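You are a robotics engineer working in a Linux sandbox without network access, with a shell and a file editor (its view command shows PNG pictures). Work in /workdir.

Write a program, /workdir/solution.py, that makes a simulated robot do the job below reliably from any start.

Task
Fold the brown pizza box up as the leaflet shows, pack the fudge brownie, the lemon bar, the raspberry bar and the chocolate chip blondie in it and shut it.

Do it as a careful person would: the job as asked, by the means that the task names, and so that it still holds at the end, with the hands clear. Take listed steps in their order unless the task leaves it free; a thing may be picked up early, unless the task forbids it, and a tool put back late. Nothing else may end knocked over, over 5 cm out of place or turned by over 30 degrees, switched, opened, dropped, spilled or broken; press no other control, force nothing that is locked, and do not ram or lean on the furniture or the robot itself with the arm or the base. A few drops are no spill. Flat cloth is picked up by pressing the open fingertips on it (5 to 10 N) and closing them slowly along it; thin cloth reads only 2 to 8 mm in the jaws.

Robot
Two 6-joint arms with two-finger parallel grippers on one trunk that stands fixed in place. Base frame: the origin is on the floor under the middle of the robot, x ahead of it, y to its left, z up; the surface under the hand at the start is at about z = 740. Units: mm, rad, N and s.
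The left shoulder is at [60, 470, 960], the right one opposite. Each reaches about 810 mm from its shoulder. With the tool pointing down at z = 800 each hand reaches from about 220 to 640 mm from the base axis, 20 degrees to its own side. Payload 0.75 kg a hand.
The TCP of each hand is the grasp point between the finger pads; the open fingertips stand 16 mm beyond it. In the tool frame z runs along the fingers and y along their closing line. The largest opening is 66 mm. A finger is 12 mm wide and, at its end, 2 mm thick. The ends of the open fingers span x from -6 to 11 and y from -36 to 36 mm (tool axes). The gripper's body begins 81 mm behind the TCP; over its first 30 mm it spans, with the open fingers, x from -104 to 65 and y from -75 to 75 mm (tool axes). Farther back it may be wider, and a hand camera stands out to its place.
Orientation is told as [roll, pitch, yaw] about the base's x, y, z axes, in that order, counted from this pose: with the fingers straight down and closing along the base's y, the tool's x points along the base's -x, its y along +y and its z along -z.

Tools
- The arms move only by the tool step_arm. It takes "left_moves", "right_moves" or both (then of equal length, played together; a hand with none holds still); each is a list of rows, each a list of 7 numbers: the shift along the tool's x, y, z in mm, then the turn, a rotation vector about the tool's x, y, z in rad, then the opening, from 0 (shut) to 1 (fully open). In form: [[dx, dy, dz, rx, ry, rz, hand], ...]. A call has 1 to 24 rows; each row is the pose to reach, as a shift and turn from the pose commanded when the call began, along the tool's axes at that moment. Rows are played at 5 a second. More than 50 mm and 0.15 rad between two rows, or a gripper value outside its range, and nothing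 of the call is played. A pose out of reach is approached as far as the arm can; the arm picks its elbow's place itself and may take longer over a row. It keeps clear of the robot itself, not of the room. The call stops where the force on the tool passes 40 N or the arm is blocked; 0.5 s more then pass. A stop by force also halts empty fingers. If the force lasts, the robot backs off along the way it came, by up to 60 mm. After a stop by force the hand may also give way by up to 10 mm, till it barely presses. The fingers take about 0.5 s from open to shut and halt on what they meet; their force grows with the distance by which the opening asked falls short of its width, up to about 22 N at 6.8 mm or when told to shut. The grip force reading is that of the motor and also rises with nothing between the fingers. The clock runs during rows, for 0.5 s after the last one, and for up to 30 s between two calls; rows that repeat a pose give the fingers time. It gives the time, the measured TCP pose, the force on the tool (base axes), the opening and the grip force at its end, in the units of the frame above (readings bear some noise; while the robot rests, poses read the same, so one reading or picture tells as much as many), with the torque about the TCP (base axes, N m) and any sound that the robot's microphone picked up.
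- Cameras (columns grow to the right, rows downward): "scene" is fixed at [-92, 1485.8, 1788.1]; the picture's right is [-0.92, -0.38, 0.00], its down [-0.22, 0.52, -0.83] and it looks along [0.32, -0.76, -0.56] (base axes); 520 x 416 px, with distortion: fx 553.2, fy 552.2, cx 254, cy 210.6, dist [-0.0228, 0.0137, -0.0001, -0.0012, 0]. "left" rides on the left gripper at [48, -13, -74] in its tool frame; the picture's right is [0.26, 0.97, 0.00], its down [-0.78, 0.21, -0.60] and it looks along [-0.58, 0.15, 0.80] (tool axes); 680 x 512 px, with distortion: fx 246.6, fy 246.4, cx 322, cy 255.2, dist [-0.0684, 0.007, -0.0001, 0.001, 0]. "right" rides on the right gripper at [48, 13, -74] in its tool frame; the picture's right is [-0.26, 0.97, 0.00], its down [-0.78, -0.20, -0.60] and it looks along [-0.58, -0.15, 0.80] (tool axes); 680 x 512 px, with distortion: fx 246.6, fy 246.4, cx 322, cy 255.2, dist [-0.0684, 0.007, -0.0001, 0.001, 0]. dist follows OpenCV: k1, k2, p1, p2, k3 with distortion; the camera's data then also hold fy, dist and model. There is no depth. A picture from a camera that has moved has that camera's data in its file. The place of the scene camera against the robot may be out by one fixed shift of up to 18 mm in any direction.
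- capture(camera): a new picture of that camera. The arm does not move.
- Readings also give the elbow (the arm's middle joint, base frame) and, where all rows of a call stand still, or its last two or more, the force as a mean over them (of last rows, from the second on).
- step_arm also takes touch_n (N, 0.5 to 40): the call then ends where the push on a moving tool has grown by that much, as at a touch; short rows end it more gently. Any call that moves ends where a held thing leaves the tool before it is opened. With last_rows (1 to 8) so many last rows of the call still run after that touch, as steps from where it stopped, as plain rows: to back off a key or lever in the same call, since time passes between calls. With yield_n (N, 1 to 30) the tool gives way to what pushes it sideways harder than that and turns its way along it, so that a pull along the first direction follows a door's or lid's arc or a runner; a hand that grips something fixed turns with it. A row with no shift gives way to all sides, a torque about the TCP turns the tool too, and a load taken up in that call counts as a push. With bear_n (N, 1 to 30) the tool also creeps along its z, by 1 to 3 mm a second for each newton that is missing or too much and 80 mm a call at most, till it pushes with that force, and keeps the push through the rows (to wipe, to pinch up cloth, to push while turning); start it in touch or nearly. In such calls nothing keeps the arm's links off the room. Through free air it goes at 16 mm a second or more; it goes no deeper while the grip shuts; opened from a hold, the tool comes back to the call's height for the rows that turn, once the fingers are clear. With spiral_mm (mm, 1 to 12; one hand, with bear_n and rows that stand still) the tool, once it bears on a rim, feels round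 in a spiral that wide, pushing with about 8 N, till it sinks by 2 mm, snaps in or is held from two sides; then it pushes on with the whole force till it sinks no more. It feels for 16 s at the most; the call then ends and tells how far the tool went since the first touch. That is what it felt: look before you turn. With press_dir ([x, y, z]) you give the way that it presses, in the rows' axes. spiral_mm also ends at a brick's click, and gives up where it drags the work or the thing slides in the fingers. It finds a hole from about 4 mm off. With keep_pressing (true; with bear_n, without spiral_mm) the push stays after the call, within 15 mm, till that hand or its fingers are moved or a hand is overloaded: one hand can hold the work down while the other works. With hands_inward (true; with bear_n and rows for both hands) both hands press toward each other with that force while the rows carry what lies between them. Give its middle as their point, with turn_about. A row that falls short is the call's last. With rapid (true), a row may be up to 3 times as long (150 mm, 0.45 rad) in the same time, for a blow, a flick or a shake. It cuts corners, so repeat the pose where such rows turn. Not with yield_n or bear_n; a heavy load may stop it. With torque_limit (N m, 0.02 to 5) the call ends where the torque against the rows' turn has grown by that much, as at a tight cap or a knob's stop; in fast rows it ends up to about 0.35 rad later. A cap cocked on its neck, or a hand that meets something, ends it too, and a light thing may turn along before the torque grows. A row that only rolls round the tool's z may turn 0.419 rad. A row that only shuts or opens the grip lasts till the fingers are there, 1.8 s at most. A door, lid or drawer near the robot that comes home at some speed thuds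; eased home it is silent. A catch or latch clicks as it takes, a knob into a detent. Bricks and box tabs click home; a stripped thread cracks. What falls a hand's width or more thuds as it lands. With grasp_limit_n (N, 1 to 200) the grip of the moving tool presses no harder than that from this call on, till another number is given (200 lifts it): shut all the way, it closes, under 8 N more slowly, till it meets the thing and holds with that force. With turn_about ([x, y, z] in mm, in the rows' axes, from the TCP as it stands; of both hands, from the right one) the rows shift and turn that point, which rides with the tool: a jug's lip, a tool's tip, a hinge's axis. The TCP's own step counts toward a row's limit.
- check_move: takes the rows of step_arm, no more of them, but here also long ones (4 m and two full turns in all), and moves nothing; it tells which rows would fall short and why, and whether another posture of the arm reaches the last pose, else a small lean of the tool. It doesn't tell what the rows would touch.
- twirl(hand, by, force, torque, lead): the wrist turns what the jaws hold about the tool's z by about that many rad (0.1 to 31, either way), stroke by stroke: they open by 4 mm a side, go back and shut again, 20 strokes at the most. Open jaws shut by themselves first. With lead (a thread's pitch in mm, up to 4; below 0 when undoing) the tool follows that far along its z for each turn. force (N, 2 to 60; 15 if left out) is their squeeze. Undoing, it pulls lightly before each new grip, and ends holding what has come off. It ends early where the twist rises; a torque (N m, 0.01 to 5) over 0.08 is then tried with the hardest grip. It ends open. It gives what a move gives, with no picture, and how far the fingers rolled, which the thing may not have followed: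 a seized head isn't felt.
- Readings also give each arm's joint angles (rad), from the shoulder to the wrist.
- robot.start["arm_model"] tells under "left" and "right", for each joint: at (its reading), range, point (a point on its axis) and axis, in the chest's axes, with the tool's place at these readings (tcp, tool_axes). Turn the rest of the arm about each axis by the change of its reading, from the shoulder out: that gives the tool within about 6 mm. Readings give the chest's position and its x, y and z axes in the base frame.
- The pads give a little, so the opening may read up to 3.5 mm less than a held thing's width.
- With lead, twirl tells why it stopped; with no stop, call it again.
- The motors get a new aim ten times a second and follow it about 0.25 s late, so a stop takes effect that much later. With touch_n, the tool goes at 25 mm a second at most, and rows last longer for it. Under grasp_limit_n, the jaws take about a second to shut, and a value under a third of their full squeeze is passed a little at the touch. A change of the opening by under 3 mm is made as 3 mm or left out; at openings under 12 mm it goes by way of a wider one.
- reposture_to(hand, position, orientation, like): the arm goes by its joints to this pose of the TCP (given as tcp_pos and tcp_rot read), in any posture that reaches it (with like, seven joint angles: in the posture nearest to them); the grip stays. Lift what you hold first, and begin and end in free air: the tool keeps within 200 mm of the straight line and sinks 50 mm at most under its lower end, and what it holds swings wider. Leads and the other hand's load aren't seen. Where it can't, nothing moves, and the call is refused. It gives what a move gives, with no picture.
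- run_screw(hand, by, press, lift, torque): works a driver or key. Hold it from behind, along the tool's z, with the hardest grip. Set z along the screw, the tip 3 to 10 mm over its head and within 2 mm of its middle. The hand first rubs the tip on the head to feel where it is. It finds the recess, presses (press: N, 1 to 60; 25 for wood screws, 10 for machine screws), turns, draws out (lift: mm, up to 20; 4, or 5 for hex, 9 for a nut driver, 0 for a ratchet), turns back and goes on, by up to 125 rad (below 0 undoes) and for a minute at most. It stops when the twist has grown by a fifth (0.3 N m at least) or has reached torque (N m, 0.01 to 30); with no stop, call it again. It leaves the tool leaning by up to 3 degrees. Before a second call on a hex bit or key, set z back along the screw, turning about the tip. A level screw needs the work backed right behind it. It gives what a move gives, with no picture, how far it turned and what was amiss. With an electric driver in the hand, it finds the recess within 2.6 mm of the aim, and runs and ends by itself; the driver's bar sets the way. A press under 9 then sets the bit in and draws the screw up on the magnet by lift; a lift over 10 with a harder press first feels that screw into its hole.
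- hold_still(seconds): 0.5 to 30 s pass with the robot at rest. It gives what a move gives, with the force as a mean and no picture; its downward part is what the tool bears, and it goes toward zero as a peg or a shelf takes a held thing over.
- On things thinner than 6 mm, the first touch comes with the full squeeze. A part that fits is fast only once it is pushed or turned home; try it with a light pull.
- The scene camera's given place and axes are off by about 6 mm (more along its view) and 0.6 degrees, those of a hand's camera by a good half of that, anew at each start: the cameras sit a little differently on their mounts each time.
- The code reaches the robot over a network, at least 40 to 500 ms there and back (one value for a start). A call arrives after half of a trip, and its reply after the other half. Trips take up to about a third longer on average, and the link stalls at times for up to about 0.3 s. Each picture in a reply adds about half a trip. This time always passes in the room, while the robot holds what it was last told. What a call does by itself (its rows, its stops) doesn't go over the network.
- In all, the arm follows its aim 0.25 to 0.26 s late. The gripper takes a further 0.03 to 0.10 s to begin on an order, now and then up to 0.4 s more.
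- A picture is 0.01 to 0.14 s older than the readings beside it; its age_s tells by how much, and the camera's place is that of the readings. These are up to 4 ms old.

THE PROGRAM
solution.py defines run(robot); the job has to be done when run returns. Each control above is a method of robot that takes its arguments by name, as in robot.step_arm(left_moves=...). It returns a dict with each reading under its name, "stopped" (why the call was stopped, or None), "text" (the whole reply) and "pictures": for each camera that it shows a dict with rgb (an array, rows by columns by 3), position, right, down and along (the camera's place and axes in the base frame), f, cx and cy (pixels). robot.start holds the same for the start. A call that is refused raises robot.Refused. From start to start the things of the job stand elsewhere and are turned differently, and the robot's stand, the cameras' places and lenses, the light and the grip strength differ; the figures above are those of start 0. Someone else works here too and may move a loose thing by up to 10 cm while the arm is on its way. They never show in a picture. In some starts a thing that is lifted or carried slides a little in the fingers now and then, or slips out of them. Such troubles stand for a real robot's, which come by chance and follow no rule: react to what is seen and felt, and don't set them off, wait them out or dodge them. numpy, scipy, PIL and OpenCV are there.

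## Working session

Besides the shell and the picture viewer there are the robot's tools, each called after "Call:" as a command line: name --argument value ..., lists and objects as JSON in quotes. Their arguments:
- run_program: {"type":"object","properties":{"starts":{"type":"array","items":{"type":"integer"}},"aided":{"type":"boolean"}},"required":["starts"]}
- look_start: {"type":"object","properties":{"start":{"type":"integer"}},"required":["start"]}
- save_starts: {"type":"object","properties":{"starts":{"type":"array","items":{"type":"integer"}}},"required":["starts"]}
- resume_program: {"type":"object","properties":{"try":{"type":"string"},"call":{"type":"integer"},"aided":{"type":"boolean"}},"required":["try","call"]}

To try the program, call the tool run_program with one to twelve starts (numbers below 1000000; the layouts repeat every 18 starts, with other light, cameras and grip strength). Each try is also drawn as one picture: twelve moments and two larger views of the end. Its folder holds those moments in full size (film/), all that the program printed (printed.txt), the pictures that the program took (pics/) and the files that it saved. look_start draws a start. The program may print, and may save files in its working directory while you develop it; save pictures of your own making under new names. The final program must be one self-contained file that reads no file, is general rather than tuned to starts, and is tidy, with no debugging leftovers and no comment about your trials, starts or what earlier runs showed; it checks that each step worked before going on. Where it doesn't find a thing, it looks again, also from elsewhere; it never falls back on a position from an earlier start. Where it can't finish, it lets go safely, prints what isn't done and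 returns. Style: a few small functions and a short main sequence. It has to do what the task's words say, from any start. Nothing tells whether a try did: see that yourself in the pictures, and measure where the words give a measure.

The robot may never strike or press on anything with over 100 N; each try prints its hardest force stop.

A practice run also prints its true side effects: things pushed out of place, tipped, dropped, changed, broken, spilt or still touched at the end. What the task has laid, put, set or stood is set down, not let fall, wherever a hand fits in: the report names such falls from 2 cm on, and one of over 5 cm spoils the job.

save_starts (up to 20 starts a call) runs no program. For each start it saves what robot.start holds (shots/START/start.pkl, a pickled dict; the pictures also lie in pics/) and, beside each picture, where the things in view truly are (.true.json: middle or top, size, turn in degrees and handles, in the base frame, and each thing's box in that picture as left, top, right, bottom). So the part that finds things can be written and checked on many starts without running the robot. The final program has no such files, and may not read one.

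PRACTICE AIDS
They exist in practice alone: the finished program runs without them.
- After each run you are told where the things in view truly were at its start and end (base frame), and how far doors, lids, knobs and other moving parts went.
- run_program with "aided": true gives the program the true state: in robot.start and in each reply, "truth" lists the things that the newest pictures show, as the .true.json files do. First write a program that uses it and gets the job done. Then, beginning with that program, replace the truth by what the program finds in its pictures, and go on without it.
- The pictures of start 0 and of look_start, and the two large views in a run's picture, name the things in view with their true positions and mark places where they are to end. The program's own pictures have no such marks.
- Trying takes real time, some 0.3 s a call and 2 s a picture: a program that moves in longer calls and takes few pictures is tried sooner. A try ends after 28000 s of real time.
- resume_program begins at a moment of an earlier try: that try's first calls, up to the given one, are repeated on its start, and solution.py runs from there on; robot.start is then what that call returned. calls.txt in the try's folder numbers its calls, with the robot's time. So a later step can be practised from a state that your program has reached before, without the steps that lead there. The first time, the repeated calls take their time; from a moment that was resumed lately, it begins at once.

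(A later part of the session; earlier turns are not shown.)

View /workdir/runs/002_start0/film.png

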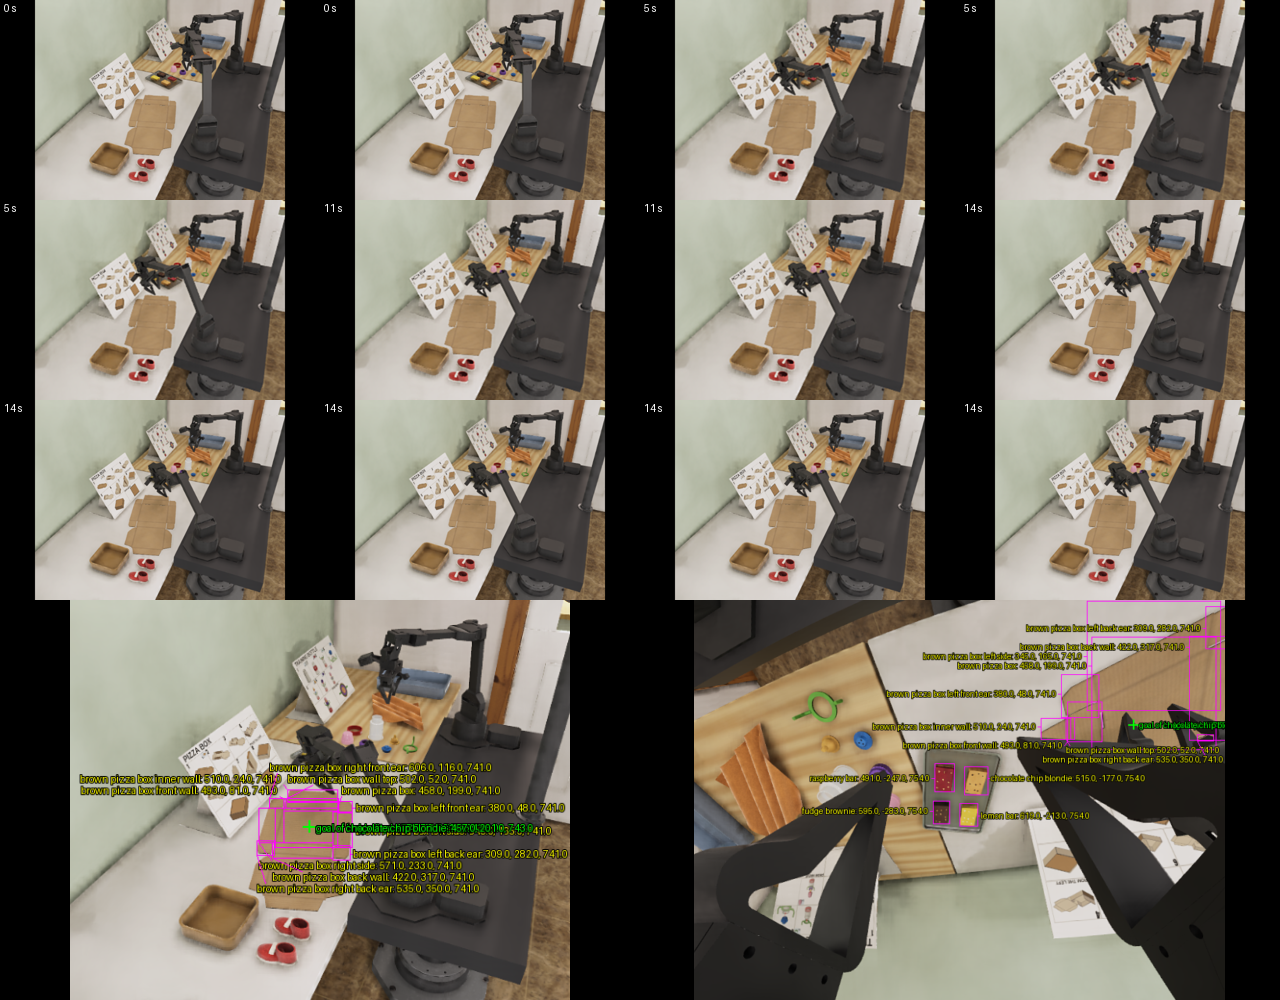

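```bash
cd /workdir; python3 -c "
from PIL import Image
d='runs/002_start0/pics/'
W=Image.new('RGB',(1360,1024))
for j,n in enumerate(['002','005','007','010']): W.paste(Image.open(d+n+'_left.png'),(680*(j%2),512*(j//2)))
W.save('v/a.png')
print(Image.open('runs/002_start0/film/05_11s.png').size)
"
```

```text
(640, 400)
```

View /workdir/v/a.png

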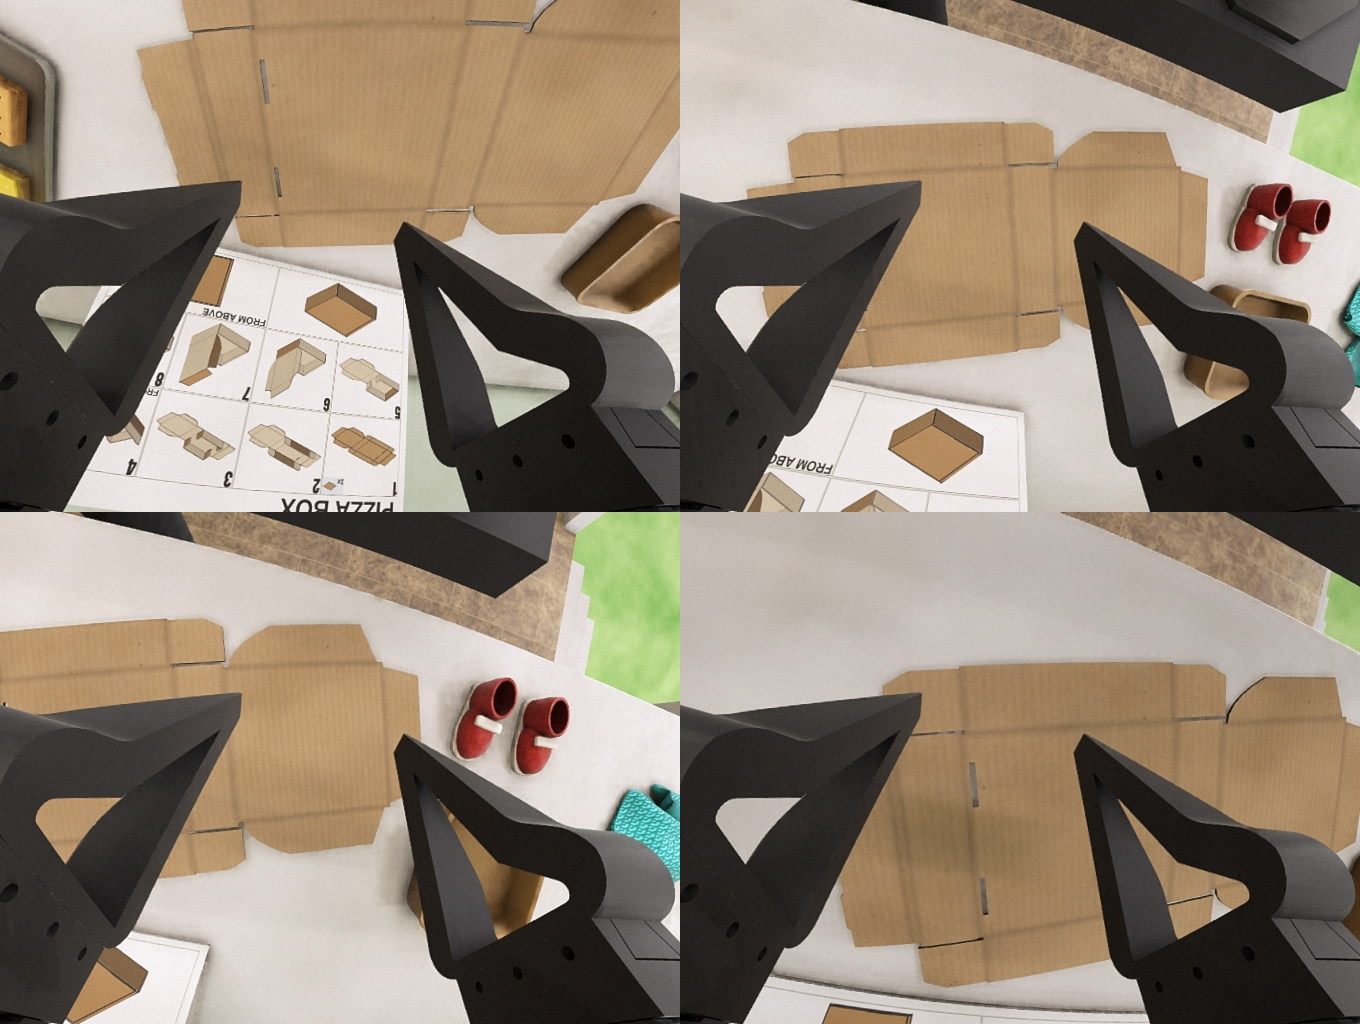

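```bash
cd /workdir; cat > tools.py <<'EOF'
import numpy as np, json, cv2
from PIL import Image
from scipy.spatial.transform import Rotation as Rot
def load(p):
    d=json.load(open(p+'.json')); d={k:(np.array(v) if isinstance(v,list) else v) for k,v in d.items()}
    d['rgb']=np.array(Image.open(p+'.png').convert('RGB')); return d
def camT(pic):
    T=np.eye(4); R=np.c_[pic['right'],pic['down'],pic['along']]; u,_,vt=np.linalg.svd(R); T[:3,:3]=u@vt; T[:3,3]=pic['position']; return T
def proj(pic,T,P):
    Q=(np.asarray(P,float)-T[:3,3])@T[:3,:3]
    x=Q[...,0]/Q[...,2]; y=Q[...,1]/Q[...,2]; k1,k2,p1,p2,k3=pic['dist']; r2=x*x+y*y
    s=1+k1*r2+k2*r2*r2
    return np.stack([pic['f']*(x*s+2*p1*x*y+p2*(r2+2*x*x))+pic['cx'],pic['fy']*(y*s+p1*(r2+2*y*y)+2*p2*x*y)+pic['cy']],-1)
def boxT(x,y,yaw,z=740):
    T=np.eye(4); T[:3,:3]=Rot.from_euler('z',yaw,degrees=True).as_matrix(); T[:3,3]=[x,y,z]; return T
def rect(pic,T,xr=(-170,170),yr=(-240,410),z=3,s=2):
    X,Y=np.meshgrid(np.arange(xr[0]*s,xr[1]*s)/s,np.arange(yr[0]*s,yr[1]*s)/s,indexing='ij')
    uv=proj(pic,T,np.stack([X,Y,np.full_like(X,z)],-1)).astype(np.float32)
    return cv2.remap(pic['rgb'],uv[...,0],uv[...,1],cv2.INTER_CUBIC)
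EOF
python3 -c "
from tools import *
B=boxT(458,199,17)
o=[]
for n in ['005','007']:
    p=load(f'runs/002_start0/pics/{n}_left'); o.append(rect(p,np.linalg.inv(B)@camT(p)))
Image.fromarray(np.vstack(o)).save('v/a.png')
"
```

```text
(no output)
```

View /workdir/v/a.png

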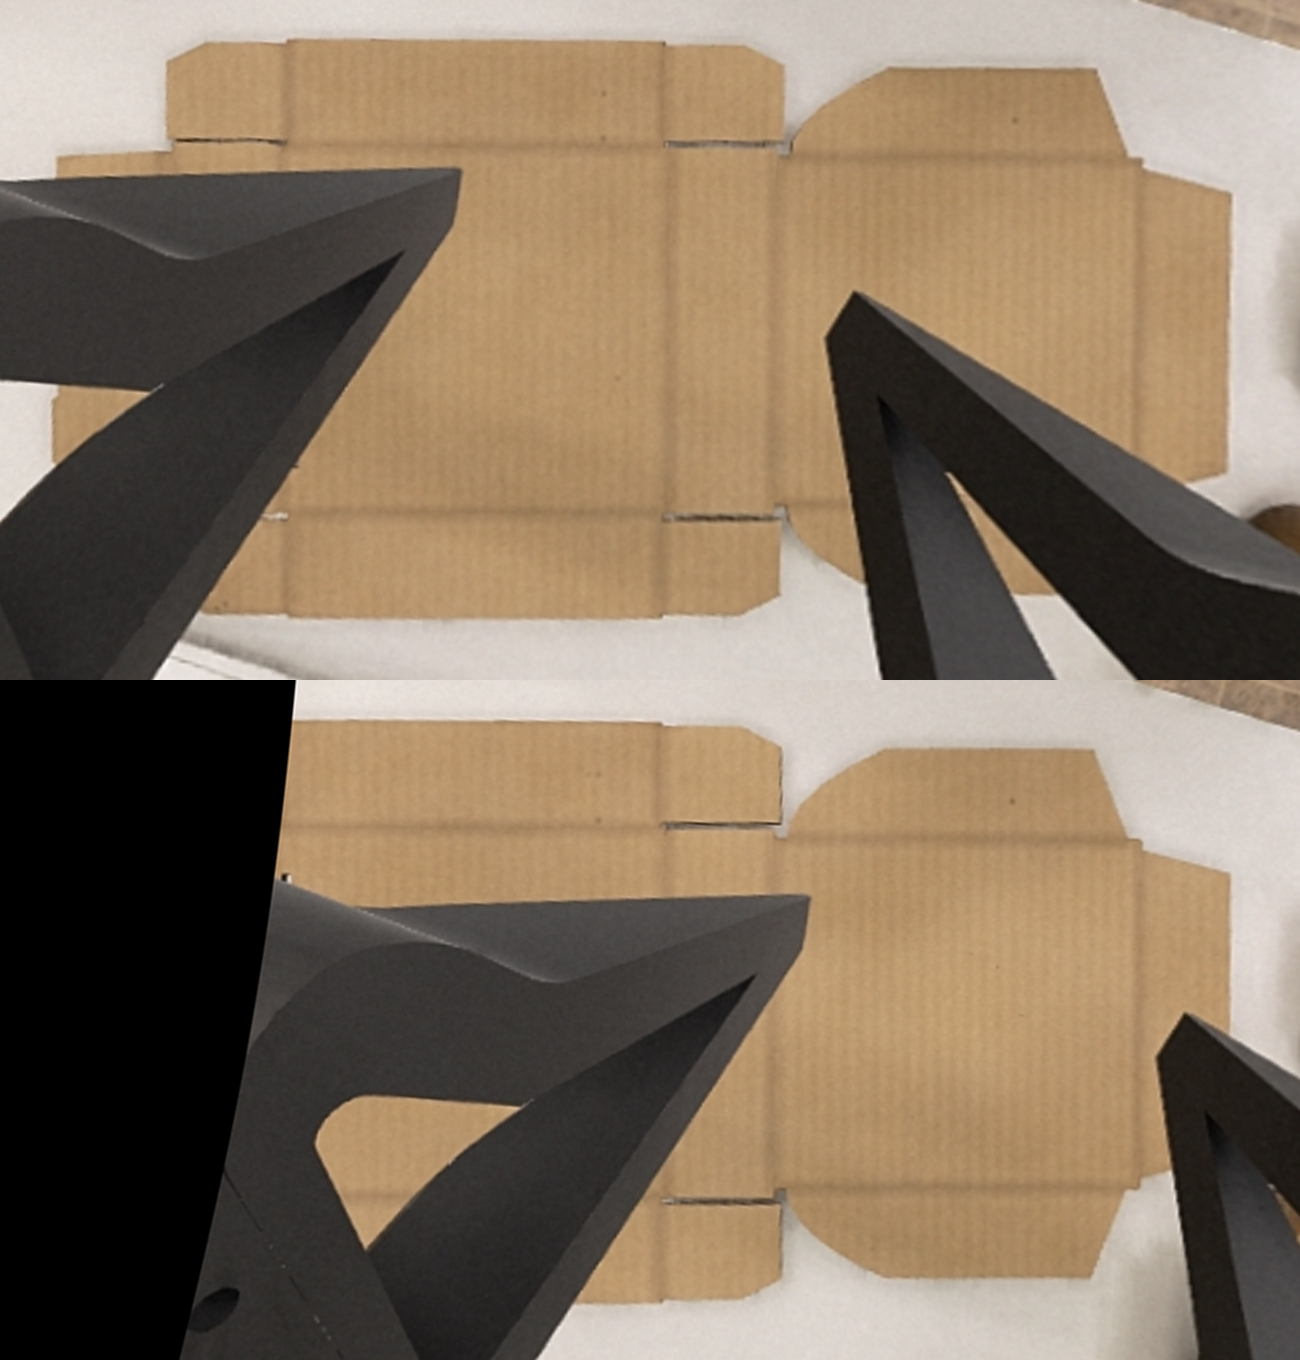

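```bash
cd /workdir; mkdir -p src; cat > src/x0.py <<'EOF'
import numpy as np, pickle
from scipy.spatial.transform import Rotation as Rot
R0=np.diag([-1.,1,-1])
def rot_of(rpy): return Rot.from_euler('xyz',rpy).as_matrix()@R0
def pose(p,R):
    T=np.eye(4); T[:3,:3]=R; T[:3,3]=p; return T
def tool(z,y):
    z=np.array(z,float); z/=np.linalg.norm(z); y=np.array(y,float); y-=z*(y@z); y/=np.linalg.norm(y); return np.c_[np.cross(y,z),y,z]
LOG=[]
class Arm:
    def __init__(s,robot,h):
        s.r=robot; s.h=h; st=robot.start
        s.cmd=pose(st[h+'_tcp_pos'],rot_of(st[h+'_tcp_rot'])); s.g=1.0
    def go(s,T,g=None,v=30,w=0.12,hold=0,**k):
        g=s.g if g is None else g
        D=np.linalg.inv(s.cmd)@T; d=D[:3,3]; rv=Rot.from_matrix(D[:3,:3]).as_rotvec()
        n=int(max(1,np.ceil(np.linalg.norm(d)/v),np.ceil(np.linalg.norm(rv)/w)))
        if n+hold>24:
            s.go(s.cmd@pose(d/2,Rot.from_rotvec(rv/2).as_matrix()),g,v,w); return s.go(T,g,v,w,hold)
        rows=[[*map(float,d*i/n),*map(float,rv*i/n),g] for i in list(range(1,n+1))+[n]*hold]
        r=s.r.step_arm(**{s.h+'_moves':rows},**k); s.cmd=T; s.g=g
        LOG.append(('move',s.h,T,{a:b for a,b in r.items() if a not in('pictures','truth')}))
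        if r['stopped']: print('STOP',r['stopped'])
        return r
    def cap(s,c=None):
        r=s.r.capture(camera=c or s.h); LOG.append(('cap',c or s.h,r['pictures'][c or s.h],r.get('truth')))
EOF
cat src/x0.py > solution.py; cat >> solution.py <<'EOF'
def run(robot):
    L=Arm(robot,'left'); R=Arm(robot,'right')
    R.go(pose([300,-300,1000],rot_of([0,0,0])))
    for p,rpy in [([470,160,930],[0,0.3,0.3]),([470,300,930],[0,0.3,0.3]),([440,420,930],[0,0.3,0.3]),([470,60,900],[0,0.3,0.3]),
                  ([480,200,850],[0,0,0.3]),([480,200,850],[0.7,0,0.3]),([480,200,850],[-0.7,0,0.3]),([420,250,850],[0,0.6,0.3]),([450,200,880],[0,-0.5,0.3]),
                  ([450,200,880],[0,0,-1.2]),([450,250,880],[0,0,1.8]),([400,380,830],[0,0,1.8])]:
        L.go(pose(p,rot_of(rpy)),g=0.0,hold=2); L.cap()
    # small steps
    for d in [(0,0,0),(2,0,0),(4,0,0),(8,0,0),(12,0,0),(16,0,0),(12,0,0),(8,0,0),(4,0,0),(0,0,0),(-5,0,0),(-5,0,4),(-5,0,8),(-5,0,16),(-5,0,24),(-5,0,16),(-5,0,8),(-5,0,0),(-5,0,-8),(-5,4,-8),(-5,8,-8),(-5,16,-8),(-5,8,-8),(-5,0,-8),(-5,-8,-8)]:
        L.go(pose(np.add([420,200,850],d),rot_of([0,0,0])))
    for i in range(4): L.go(L.cmd,hold=9)
    # the grippers seen by each other
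    R.go(pose([330,-130,920],tool([0,1,-0.8],[-1,0,0])),g=1.0)
    for yaw in (0,1.57,-1.57):
        L.go(pose([330,20,860],rot_of([0,0,yaw])),g=1.0,hold=2); R.cap()
    L.go(L.cmd,g=0.0,hold=4); R.cap()
    pickle.dump((LOG,robot.start),open('log.pkl','wb'))
EOF
```

```text
(no output)
```

Call:
run_program --starts '[0]' --aided true

```text
start 0: the program ran to its end; ended at 104 s after 65 calls; force stops 0; side effects: none; picture: runs/003_start0/film.png
truly, at the start (base frame, mm): brown pizza box middle [458.0, 199.0, 741.0], turned 17.0 degrees; fudge brownie middle [595.0, -283.0, 754.0], turned 74.0 degrees; brown pizza box inside top [457.0, 201.0, 743.0], turned 17.0 degrees; lemon bar middle [619.0, -213.0, 754.0], turned 72.0 degrees; raspberry bar middle [491.0, -247.0, 754.0], turned 70.0 degrees; chocolate chip blondie middle [515.0, -177.0, 754.0], turned 68.0 degrees; brown pizza box left front ear middle [380.0, 48.0, 741.0], turned to -0.0 degrees (shut 90.0, open 0.0); brown pizza box left side middle [345.0, 165.0, 741.0], turned to 0.0 degrees (shut 90.0, open 0.0); brown pizza box front wall middle [493.0, 81.0, 741.0], turned to -0.0 degrees (shut 90.0, open 0.0); brown pizza box left back ear middle [309.0, 282.0, 741.0], turned to 0.0 degrees (shut 90.0, open 0.0); brown pizza box wall top middle [502.0, 52.0, 741.0], turned to -0.0 degrees (shut 90.0, open 0.0); brown pizza box inner wall middle [510.0, 24.0, 741.0], turned to -0.0 degrees (shut 90.0, open 0.0); air vent middle [360.0, -395.0, 751.0], turned -90.0 degrees; bottle collar middle [450.0, -395.0, 752.0], turned -90.0 degrees; small baking sheet middle [555.0, -230.0, 746.0], turned 71.0 degrees; brown pizza box back wall middle [422.0, 317.0, 741.0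], turned to -0.0 degrees (shut 90.0, open 0.0)
truly, at the end (base frame, mm): brown pizza box middle [458.0, 199.0, 741.0], turned 17.0 degrees; fudge brownie middle [595.0, -283.0, 754.0], turned 74.0 degrees; brown pizza box inside top [457.0, 201.0, 743.0], turned 17.0 degrees; lemon bar middle [619.0, -213.0, 754.0], turned 72.0 degrees; raspberry bar middle [491.0, -247.0, 754.0], turned 70.0 degrees; chocolate chip blondie middle [515.0, -177.0, 754.0], turned 68.0 degrees; brown pizza box left front ear middle [380.0, 48.0, 741.0], turned to -0.0 degrees (shut 90.0, open 0.0); brown pizza box left side middle [345.0, 165.0, 741.0], turned to 0.0 degrees (shut 90.0, open 0.0); brown pizza box front wall middle [493.0, 81.0, 741.0], turned to -0.0 degrees (shut 90.0, open 0.0); brown pizza box wall top middle [502.0, 52.0, 741.0], turned to -0.0 degrees (shut 90.0, open 0.0); brown pizza box inner wall middle [510.0, 24.0, 741.0], turned to -0.0 degrees (shut 90.0, open 0.0); brown pizza box left back ear middle [309.0, 282.0, 741.0], turned to 0.0 degrees (shut 90.0, open 0.0); small baking sheet middle [555.0, -230.0, 746.0], turned 71.0 degrees; brown pizza box right front ear middle [606.0, 116.0, 741.0], turned to -0.0 degrees (shut 90.0, open 0.0); brown pizza box back wall middle [422.0, 317.0, 741.0], turned to -0.0 degrees (shut 90.0, open 0.0); air vent middle [360.0, -395.0, 751.0], turned -90.0 degrees
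truly, parts that move: brown pizza box left front ear turns from 90 (shut) to 0 (open) degrees: -0 at the start, -0 to -0 on the way, -0 at the end; brown pizza box left side turns from 90 (shut) to 0 (open) degrees: 0 at the start, 0 to 0 on the way, 0 at the end; brown pizza box front wall turns from 90 (shut) to 0 (open) degrees: -0 at the start, -0 to -0 on the way, -0 at the end; brown pizza box left back ear turns from 90 (shut) to 0 (open) degrees: 0 at the start, 0 to 0 on the way, 0 at the end; brown pizza box wall top turns from 90 (shut) to 0 (open) degrees: -0 at the start, -0 to -0 on the way, -0 at the end; brown pizza box inner wall turns from 90 (shut) to 0 (open) degrees: -0 at the start, -0 to -0 on the way, -0 at the end; brown pizza box back wall turns from 90 (shut) to 0 (open) degrees: -0 at the start, -0 to -0 on the way, -0 at the end; brown pizza box right side turns from 90 (shut) to 0 (open) degrees: 0 at the start, 0 to 0 on the way, 0 at the end
```

```bash
cd /workdir; ls runs/*/ ; ls
```

```text
runs/002_start0/:
calls.txt
film
film.png
pics
printed.txt
solution.py

runs/003_start0/:
calls.txt
film
film.png
log.pkl
pics
printed.txt
solution.py
pics
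runs
shots
solution.py
src
start0
tools.py
v
```

```bash
cd /workdir; cat >> tools.py <<'EOF'
def sheet(files,out='v/a.png',cols=2,scale=1.0):
    ims=[Image.open(f).convert('RGB') if isinstance(f,str) else Image.fromarray(f) for f in files]
    w=int(max(i.size[0] for i in ims)*scale); h=int(max(i.size[1] for i in ims)*scale)
    W=Image.new('RGB',(w*cols,h*((len(ims)+cols-1)//cols)))
    for j,i in enumerate(ims): W.paste(i.resize((int(i.size[0]*scale),int(i.size[1]*scale)),Image.LANCZOS),(w*(j%cols),h*(j//cols)))
    W.save(out)
EOF
cat > t1.py <<'EOF'
from tools import *
import pickle,glob
exec(open('src/x0.py').read())
LOG,st=pickle.load(open('runs/003_start0/log.pkl','rb'))
np.set_printoptions(precision=3,suppress=True,linewidth=200)
def fk(m,q):
    T=np.eye(4); 
    for a,p,q0,qi in zip(m['axis'],m['point'],m['at'],q):
        R=Rot.from_rotvec(np.array(a)*(qi-q0)).as_matrix(); T=T@pose(np.array(p)-R@p,R)
    T=T@pose(m['tcp'],np.array(m['tool_axes']).T); T[2,3]+=960; return T
from scipy.optimize import least_squares
def err(A,B): return np.r_[A[:3,3]-B[:3,3],Rot.from_matrix(A[:3,:3]@B[:3,:3].T).as_rotvec()*200]
I=[0,1,3,4,5,6]
def ik(m,T,q):
    q=np.array(q,float)
    def f(x): q[I]=x; return err(fk(m,q),T)
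    q[I]=least_squares(f,q[I]).x; return q
for e in LOG:
    if e[0]=='move':
        h=e[1]; r=e[3]; m=st['arm_model'][h]; q=np.array(r[h+'_joint angles'])
        Tr=pose(r[h+'_tcp_pos'],rot_of(r[h+'_tcp_rot']))
        qc=ik(m,e[2],q)
        print(h[0],'cmd',e[2][:3,3],'err',np.round(err(Tr,e[2])[:3],1),'fk',np.round(err(fk(m,q),Tr),1)[:3],'dq',np.round((q-qc)[I]*1000).astype(int),'F',r[h+'_contact_force'])
f=sorted(glob.glob('runs/003_start0/pics/*.png'))[3:]
sheet(f[:12],'v/a.png',3,0.75); sheet(f[12:],'v/b.png',2)
EOF
python3 t1.py
```

```text
r cmd [ 300. -300. 1000.] err [ 1.1  1.6 -2.1] fk [0.4 0.  0.2] dq [  0  20 -14   3  12   1] F [2.6, 2.1, 0.8]
l cmd [470. 160. 930.] err [-2.3 -0.2  3.5] fk [-0.1 -0.1  0.2] dq [  0 -14  15   8  -4   2] F [-6.1, 3.8, -1.1]
l cmd [470. 300. 930.] err [ -1.   -2.  -11.6] fk [ 0.1 -0.   0.4] dq [-2 32 -8 16  8 -2] F [6.4, -2.0, 0.2]
l cmd [440. 420. 930.] err [  0.4  -2.1 -10.7] fk [-0.4  0.2 -0.4] dq [-4 36 -8 18  6 -7] F [4.7, -0.8, -0.3]
l cmd [470.  60. 900.] err [-2.8 26.2  4.7] fk [-0.2 -0.4  0.1] dq [-31 -58  97  -1   8 -39] F [-4.2, 3.3, 1.0]
l cmd [480. 200. 850.] err [ -5.3  24.9 -12.4] fk [ 0.8 -0.2  0.6] dq [-42 -18  77  11 -30 -48] F [5.0, -2.5, -1.4]
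l cmd [480. 200. 850.] err [-1.9 24.4  3.2] fk [ 0.2  0.5 -0.3] dq [ -34 -202  389   35 -189   53] F [-6.8, 5.5, 0.4]
l cmd [480. 200. 850.] err [-4.  23.3 -7.2] fk [-0.8  0.  -0.9] dq [-56  -1  36  12  43 -56] F [3.0, -1.4, -1.7]
l cmd [420. 250. 850.] err [-2.4 25.4  4.7] fk [-0.3 -0.3  0.1] dq [-50 -44  67 -12  -8 -53] F [-4.3, 1.9, 1.1]
l cmd [450. 200. 880.] err [-3.4 26.1 -7.9] fk [-0.1 -0.3  0.3] dq [-43 -33  77   5 -38 -27] F [3.2, -2.6, -0.7]
l cmd [450. 200. 880.] err [-3.9 25.9  4.3] fk [0.  0.5 0. ] dq [-46 -66  96   8 -38 -44] F [-5.0, 2.0, -1.1]
l cmd [450. 225. 880.] err [-4.4 24.9 -9.9] fk [0.3 0.3 0.1] dq [-48 -21  72  11 -27 -61] F [3.9, -2.5, 0.4]
l cmd [450. 250. 880.] err [-4.7 24.8 -8.4] fk [0.1 0.5 0.1] dq [-50 -22  67   9 -23 -63] F [4.1, -1.7, -1.6]
l cmd [400. 380. 830.] err [-5.6 22.7 -3.9] fk [ 0.1  0.3 -0.2] dq [-69  -5  26  18   2 -80] F [3.1, -1.0, -0.7]
l cmd [420. 200. 850.] err [-4.1 27.8  4.7] fk [ 0.2 -0.2  0.7] dq [-50 -67  93  11 -32 -47] F [-3.1, 3.5, -0.3]
l cmd [422. 200. 850.] err [-4.8 25.9  4.8] fk [-0.1 -0.  -0.1] dq [-46 -65  92  11 -33 -48] F [-3.4, 3.0, -0.7]
l cmd [424. 200. 850.] err [-5.1 25.6  4.8] fk [0.1 0.1 0.2] dq [-45 -65  92  11 -32 -49] F [-4.0, 1.8, 0.1]
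l cmd [428. 200. 850.] err [-4.9 25.3  4.8] fk [-0.3  0.4  0. ] dq [-45 -65  93  11 -32 -47] F [-3.6, 2.8, 0.0]
l cmd [432. 200. 850.] err [-5.2 24.7  3.8] fk [-0.2  0.1 -0.3] dq [-43 -61  92  11 -34 -46] F [-3.1, 2.2, 0.1]
l cmd [436. 200. 850.] err [-4.7 24.4  4.4] fk [ 0.2  0.3 -0.1] dq [-44 -61  89  12 -32 -46] F [-3.9, 1.9, -0.8]
l cmd [432. 200. 850.] err [-0.9 24.6  4.1] fk [0.4 0.1 0.2] dq [-49 -51  72  11 -25 -51] F [1.8, -0.6, 0.2]
l cmd [428. 200. 850.] err [-1.  24.8  1.1] fk [ 0.1  0.  -0.2] dq [-48 -42  69   9 -22 -53] F [2.0, -1.6, 0.9]
l cmd [424. 200. 850.] err [-2.  26.2 -4.2] fk [-0.1  0.5  0.2] dq [-50 -32  71   9 -22 -54] F [3.4, -1.9, -0.2]
l cmd [420. 200. 850.] err [-3.1 27.  -7.9] fk [0.5 0.1 0.2] dq [-50 -23  70   9 -22 -54] F [3.8, -2.6, -1.0]
l cmd [415. 200. 850.] err [-3.3 27.3 -8.9] fk [ 0.3 -0.1  0.2] dq [-50 -22  72   9 -24 -56] F [4.3, -2.2, -0.9]
l cmd [415. 200. 854.] err [-3.3 26.7 -9.3] fk [0.1 0.6 0. ] dq [-50 -24  78   9 -32 -54] F [3.2, -1.1, -1.6]
l cmd [415. 200. 858.] err [ -4.9  27.3 -11.1] fk [ 0.2 -0.  -0. ] dq [-48 -23  82   9 -34 -54] F [1.1, -1.2, -0.8]
l cmd [415. 200. 866.] err [ -6.7  28.3 -12.4] fk [ 0.1  0.3 -0.3] dq [-48 -23  88   9 -31 -54] F [0.0, 0.5, -2.6]
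l cmd [415. 200. 874.] err [ -6.3  28.1 -12.5] fk [0.  0.2 0.1] dq [-48 -25  89   9 -32 -54] F [-0.6, 0.4, -2.5]
l cmd [415. 200. 866.] err [-4.1 27.  -4.1] fk [ 0.1 -0.2  0.2] dq [-48 -37  77   9 -20 -54] F [1.6, -0.8, -0.2]
l cmd [415. 200. 858.] err [-2.  25.4  2.3] fk [-0.3  0.2 -0.1] dq [-48 -50  75   9 -22 -54] F [3.4, -1.7, 0.7]
l cmd [415. 200. 850.] err [-0.7 24.4  8.4] fk [ 0.4 -0.2  0.6] dq [-48 -63  72   9 -21 -54] F [1.2, 0.4, 1.5]
l cmd [415. 200. 842.] err [-0.2 24.1  9.6] fk [ 0.2 -0.  -0. ] dq [-48 -63  71   9 -21 -54] F [1.6, -0.4, 1.2]
l cmd [415. 204. 842.] err [-2.2 23.   6.4] fk [-0.1  0.2 -0.1] dq [-44 -57  72   9 -21 -49] F [1.4, -1.3, 1.2]
l cmd [415. 208. 842.] err [-2.4 22.6  4.5] fk [0.  0.3 0. ] dq [-44 -50  68   9 -18 -47] F [1.4, -0.9, 1.7]
l cmd [415. 216. 842.] err [-3.6 23.5 -0.6] fk [-0.1  0.4 -0.1] dq [-45 -37  66   9 -17 -48] F [2.4, -1.4, 0.3]
l cmd [415. 208. 842.] err [-5.3 27.4  0.1] fk [-0.1  0.6 -0.3] dq [-50 -50  87   9 -26 -54] F [-2.7, 1.9, -0.4]
l cmd [415. 200. 842.] err [-4.2 25.9  4.3] fk [-0.1  0.1  0.3] dq [-46 -62  89   9 -31 -52] F [-3.0, 2.2, 0.6]
l cmd [415. 192. 842.] err [-4.1 26.9  4.6] fk [0.3 0.4 0.1] dq [-48 -65  94   9 -34 -52] F [-3.4, 2.6, -0.2]
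l cmd [415. 192. 842.] err [-3.6 26.2  5.1] fk [ 0.  -0.  -0.3] dq [-46 -63  90   9 -32 -50] F [-2.0, 2.3, 0.0]
l cmd [415. 192. 842.] err [-3.2 25.8  5.3] fk [ 0.2 -0.1  0. ] dq [-46 -63  88   9 -32 -50] F [-2.0, 1.7, 0.8]
l cmd [415. 192. 842.] err [-2.9 25.3  5.2] fk [0.2 0.2 0.4] dq [-46 -63  87   9 -32 -50] F [-1.7, 0.8, 0.8]
l cmd [415. 192. 842.] err [-2.8 25.1  5.2] fk [-0.7 -0.1 -0. ] dq [-44 -62  87   9 -31 -50] F [-2.3, 1.3, 0.8]
r cmd [ 330. -130.  920.] err [-3.  -0.7  2.2] fk [0.1 0.2 0.2] dq [  6 -15  10  -1  -7   2] F [-2.7, -1.7, -0.5]
l cmd [330.  20. 860.] err [-1.9 27.4  6.7] fk [ 0.3 -0.  -0.3] dq [-26 -99 157   2 -66 -29] F [-2.2, 4.1, -1.1]
l cmd [330.  20. 860.] err [-1.7 26.8  5.7] fk [-0.   0.   0.1] dq [-26 -93 148   3 -58 -33] F [-1.2, 2.3, -0.3]
l cmd [330.  20. 860.] err [-1.8 26.1  5.3] fk [ 0.1 -0.3  0.1] dq [-23 -92 148  -1 -62 -15] F [0.3, -0.6, 0.1]
l cmd [330.  20. 860.] err [-1.8 26.   4.9] fk [-0.3 -0.4  0.5] dq [-24 -92 149   2 -62 -25] F [-1.4, 2.7, 0.4]
l cmd [330.  20. 860.] err [-1.3 26.5  4.6] fk [-0.2 -0.5  0.8] dq [-24 -92 149  -2 -62 -25] F [-0.5, 0.3, 0.7]
```

View /workdir/v/a.png

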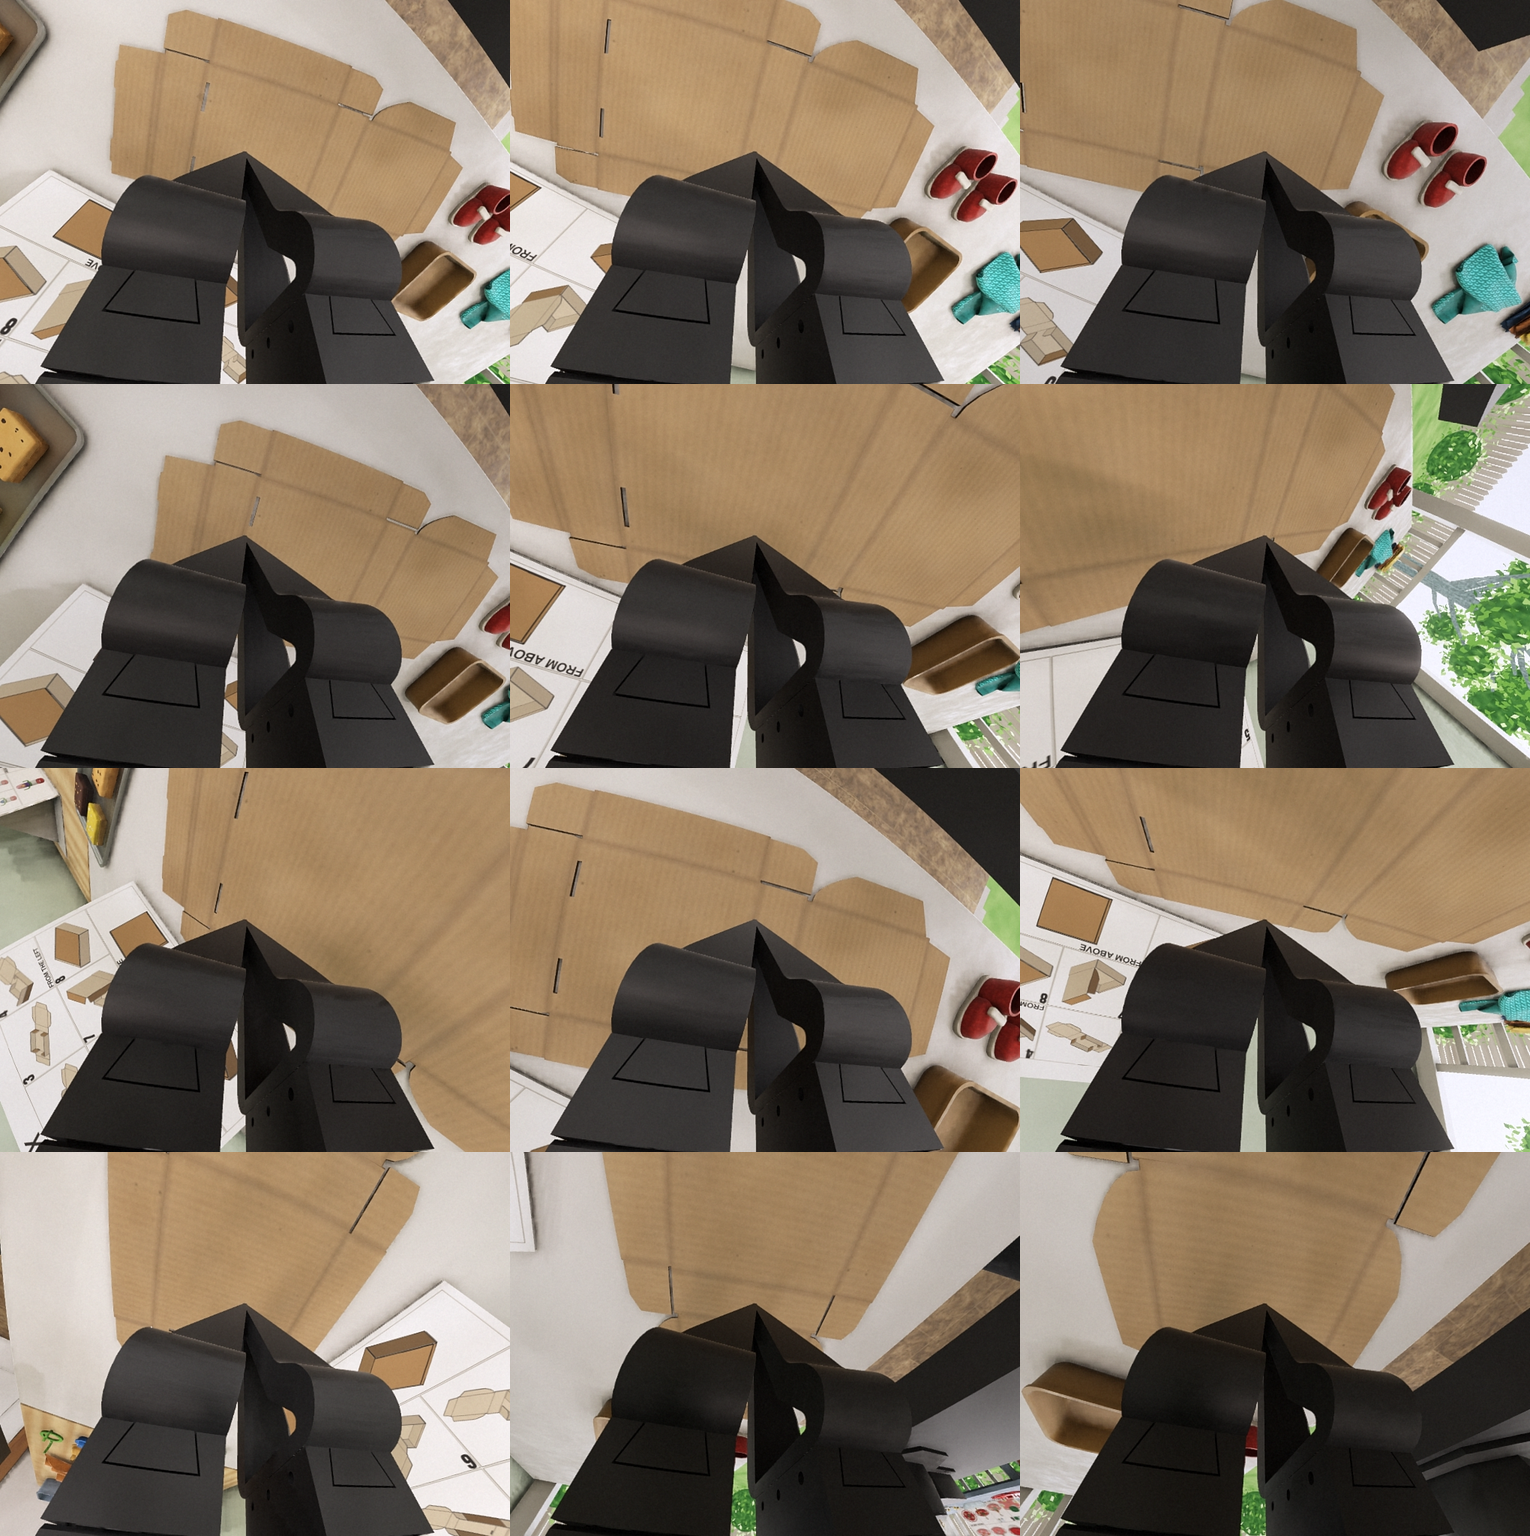

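View /workdir/v/b.png

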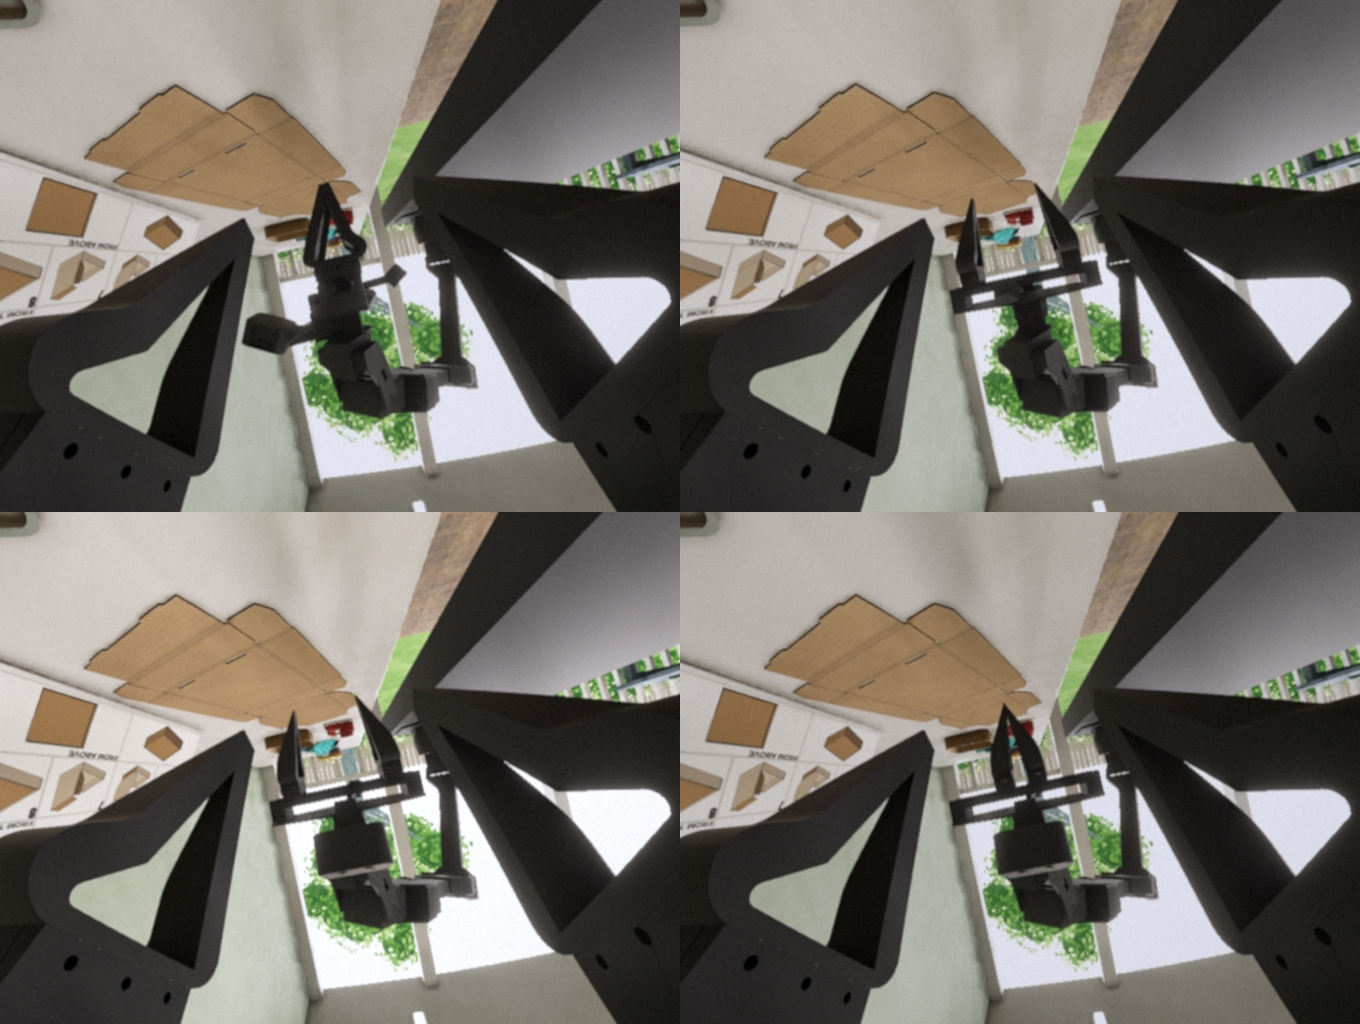

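```bash
cd /workdir; cat > src/kin.py <<'EOF'
JOINTS = [0, 1, 3, 4, 5, 6]
class Kin:
    def __init__(s, m, chest):
        s.axis = np.array(m['axis'])[JOINTS]; s.axis /= np.linalg.norm(s.axis, axis=1)[:, None]
        s.point = np.array(m['point'])[JOINTS] + chest
        s.at = np.array(m['at'])[JOINTS]; s.range = np.array(m['range'])[JOINTS]
        u, _, vt = np.linalg.svd(np.array(m['tool_axes']).T)
        s.home = pose(np.array(m['tcp']) + chest, u @ vt)
    def fk(s, q, jac=False):
        Rs = Rot.from_rotvec(s.axis * (q - s.at)[:, None]).as_matrix()
        R = np.eye(3); t = np.zeros(3); A = []; P = []
        for a, p, Ri in zip(s.axis, s.point, Rs):
            A.append(R @ a); P.append(R @ p + t)
            t = t + R @ (p - Ri @ p); R = R @ Ri
        T = pose(t, R) @ s.home
        if not jac: return T
        A = np.array(A); P = np.array(P)
        return T, np.vstack([np.cross(A, T[:3, 3] - P).T, A.T])
    def ik(s, T, q):
        q = np.array(q, float); W = np.array([1, 1, 1, 200, 200, 200.])
        for _ in range(40):
            C, J = s.fk(q, True)
            e = W * np.r_[T[:3, 3] - C[:3, 3], Rot.from_matrix(T[:3, :3] @ C[:3, :3].T).as_rotvec()]
            if np.linalg.norm(e) < 0.02: break
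            J = J * W[:, None]
            dq = np.linalg.solve(J.T @ J + 4 * np.eye(6), J.T @ e)
            q = np.clip(q + dq * min(1, 0.4 / np.abs(dq).max()), *s.range.T)
        return q, np.linalg.norm(e)
EOF
cat src/x0.py src/kin.py > solution.py; cat >> solution.py <<'EOF'
def run(robot):
    rng=np.random.default_rng(0)
    A={h:Arm(robot,h) for h in('left','right')}
    for h,sg in(('left',1),('right',-1)):
        a=A[h]; K=Kin(robot.start['arm_model'][h],np.array([0,0,960.]))
        for p,rpy in [([400,250,850],[0,0,0]),([330,330,830],[0,-0.5,0.5]),([480,100,830],[-0.4,-0.5,-0.6]),([420,300,860],[0.3,0.4,0])]:
            T=pose([p[0],p[1]*sg,p[2]+(40 if sg<0 else 0)],rot_of([rpy[0]*sg,rpy[1],rpy[2]*sg]))
            q,e=K.ik(T,K.at); print(e,q)
            a.go(T)
            for i in range(12):
                dq=rng.choice([-1,1],6)*rng.uniform(0.3,1,6)*np.array([.04,.07,.07,.1,.1,.1])
                a.go(K.fk(q+dq),v=15)
        a.go(pose([300,300*sg,1000],rot_of([0,0,0])))
    pickle.dump((LOG,robot.start),open('log.pkl','wb'))
EOF
```

```text
(no output)
```

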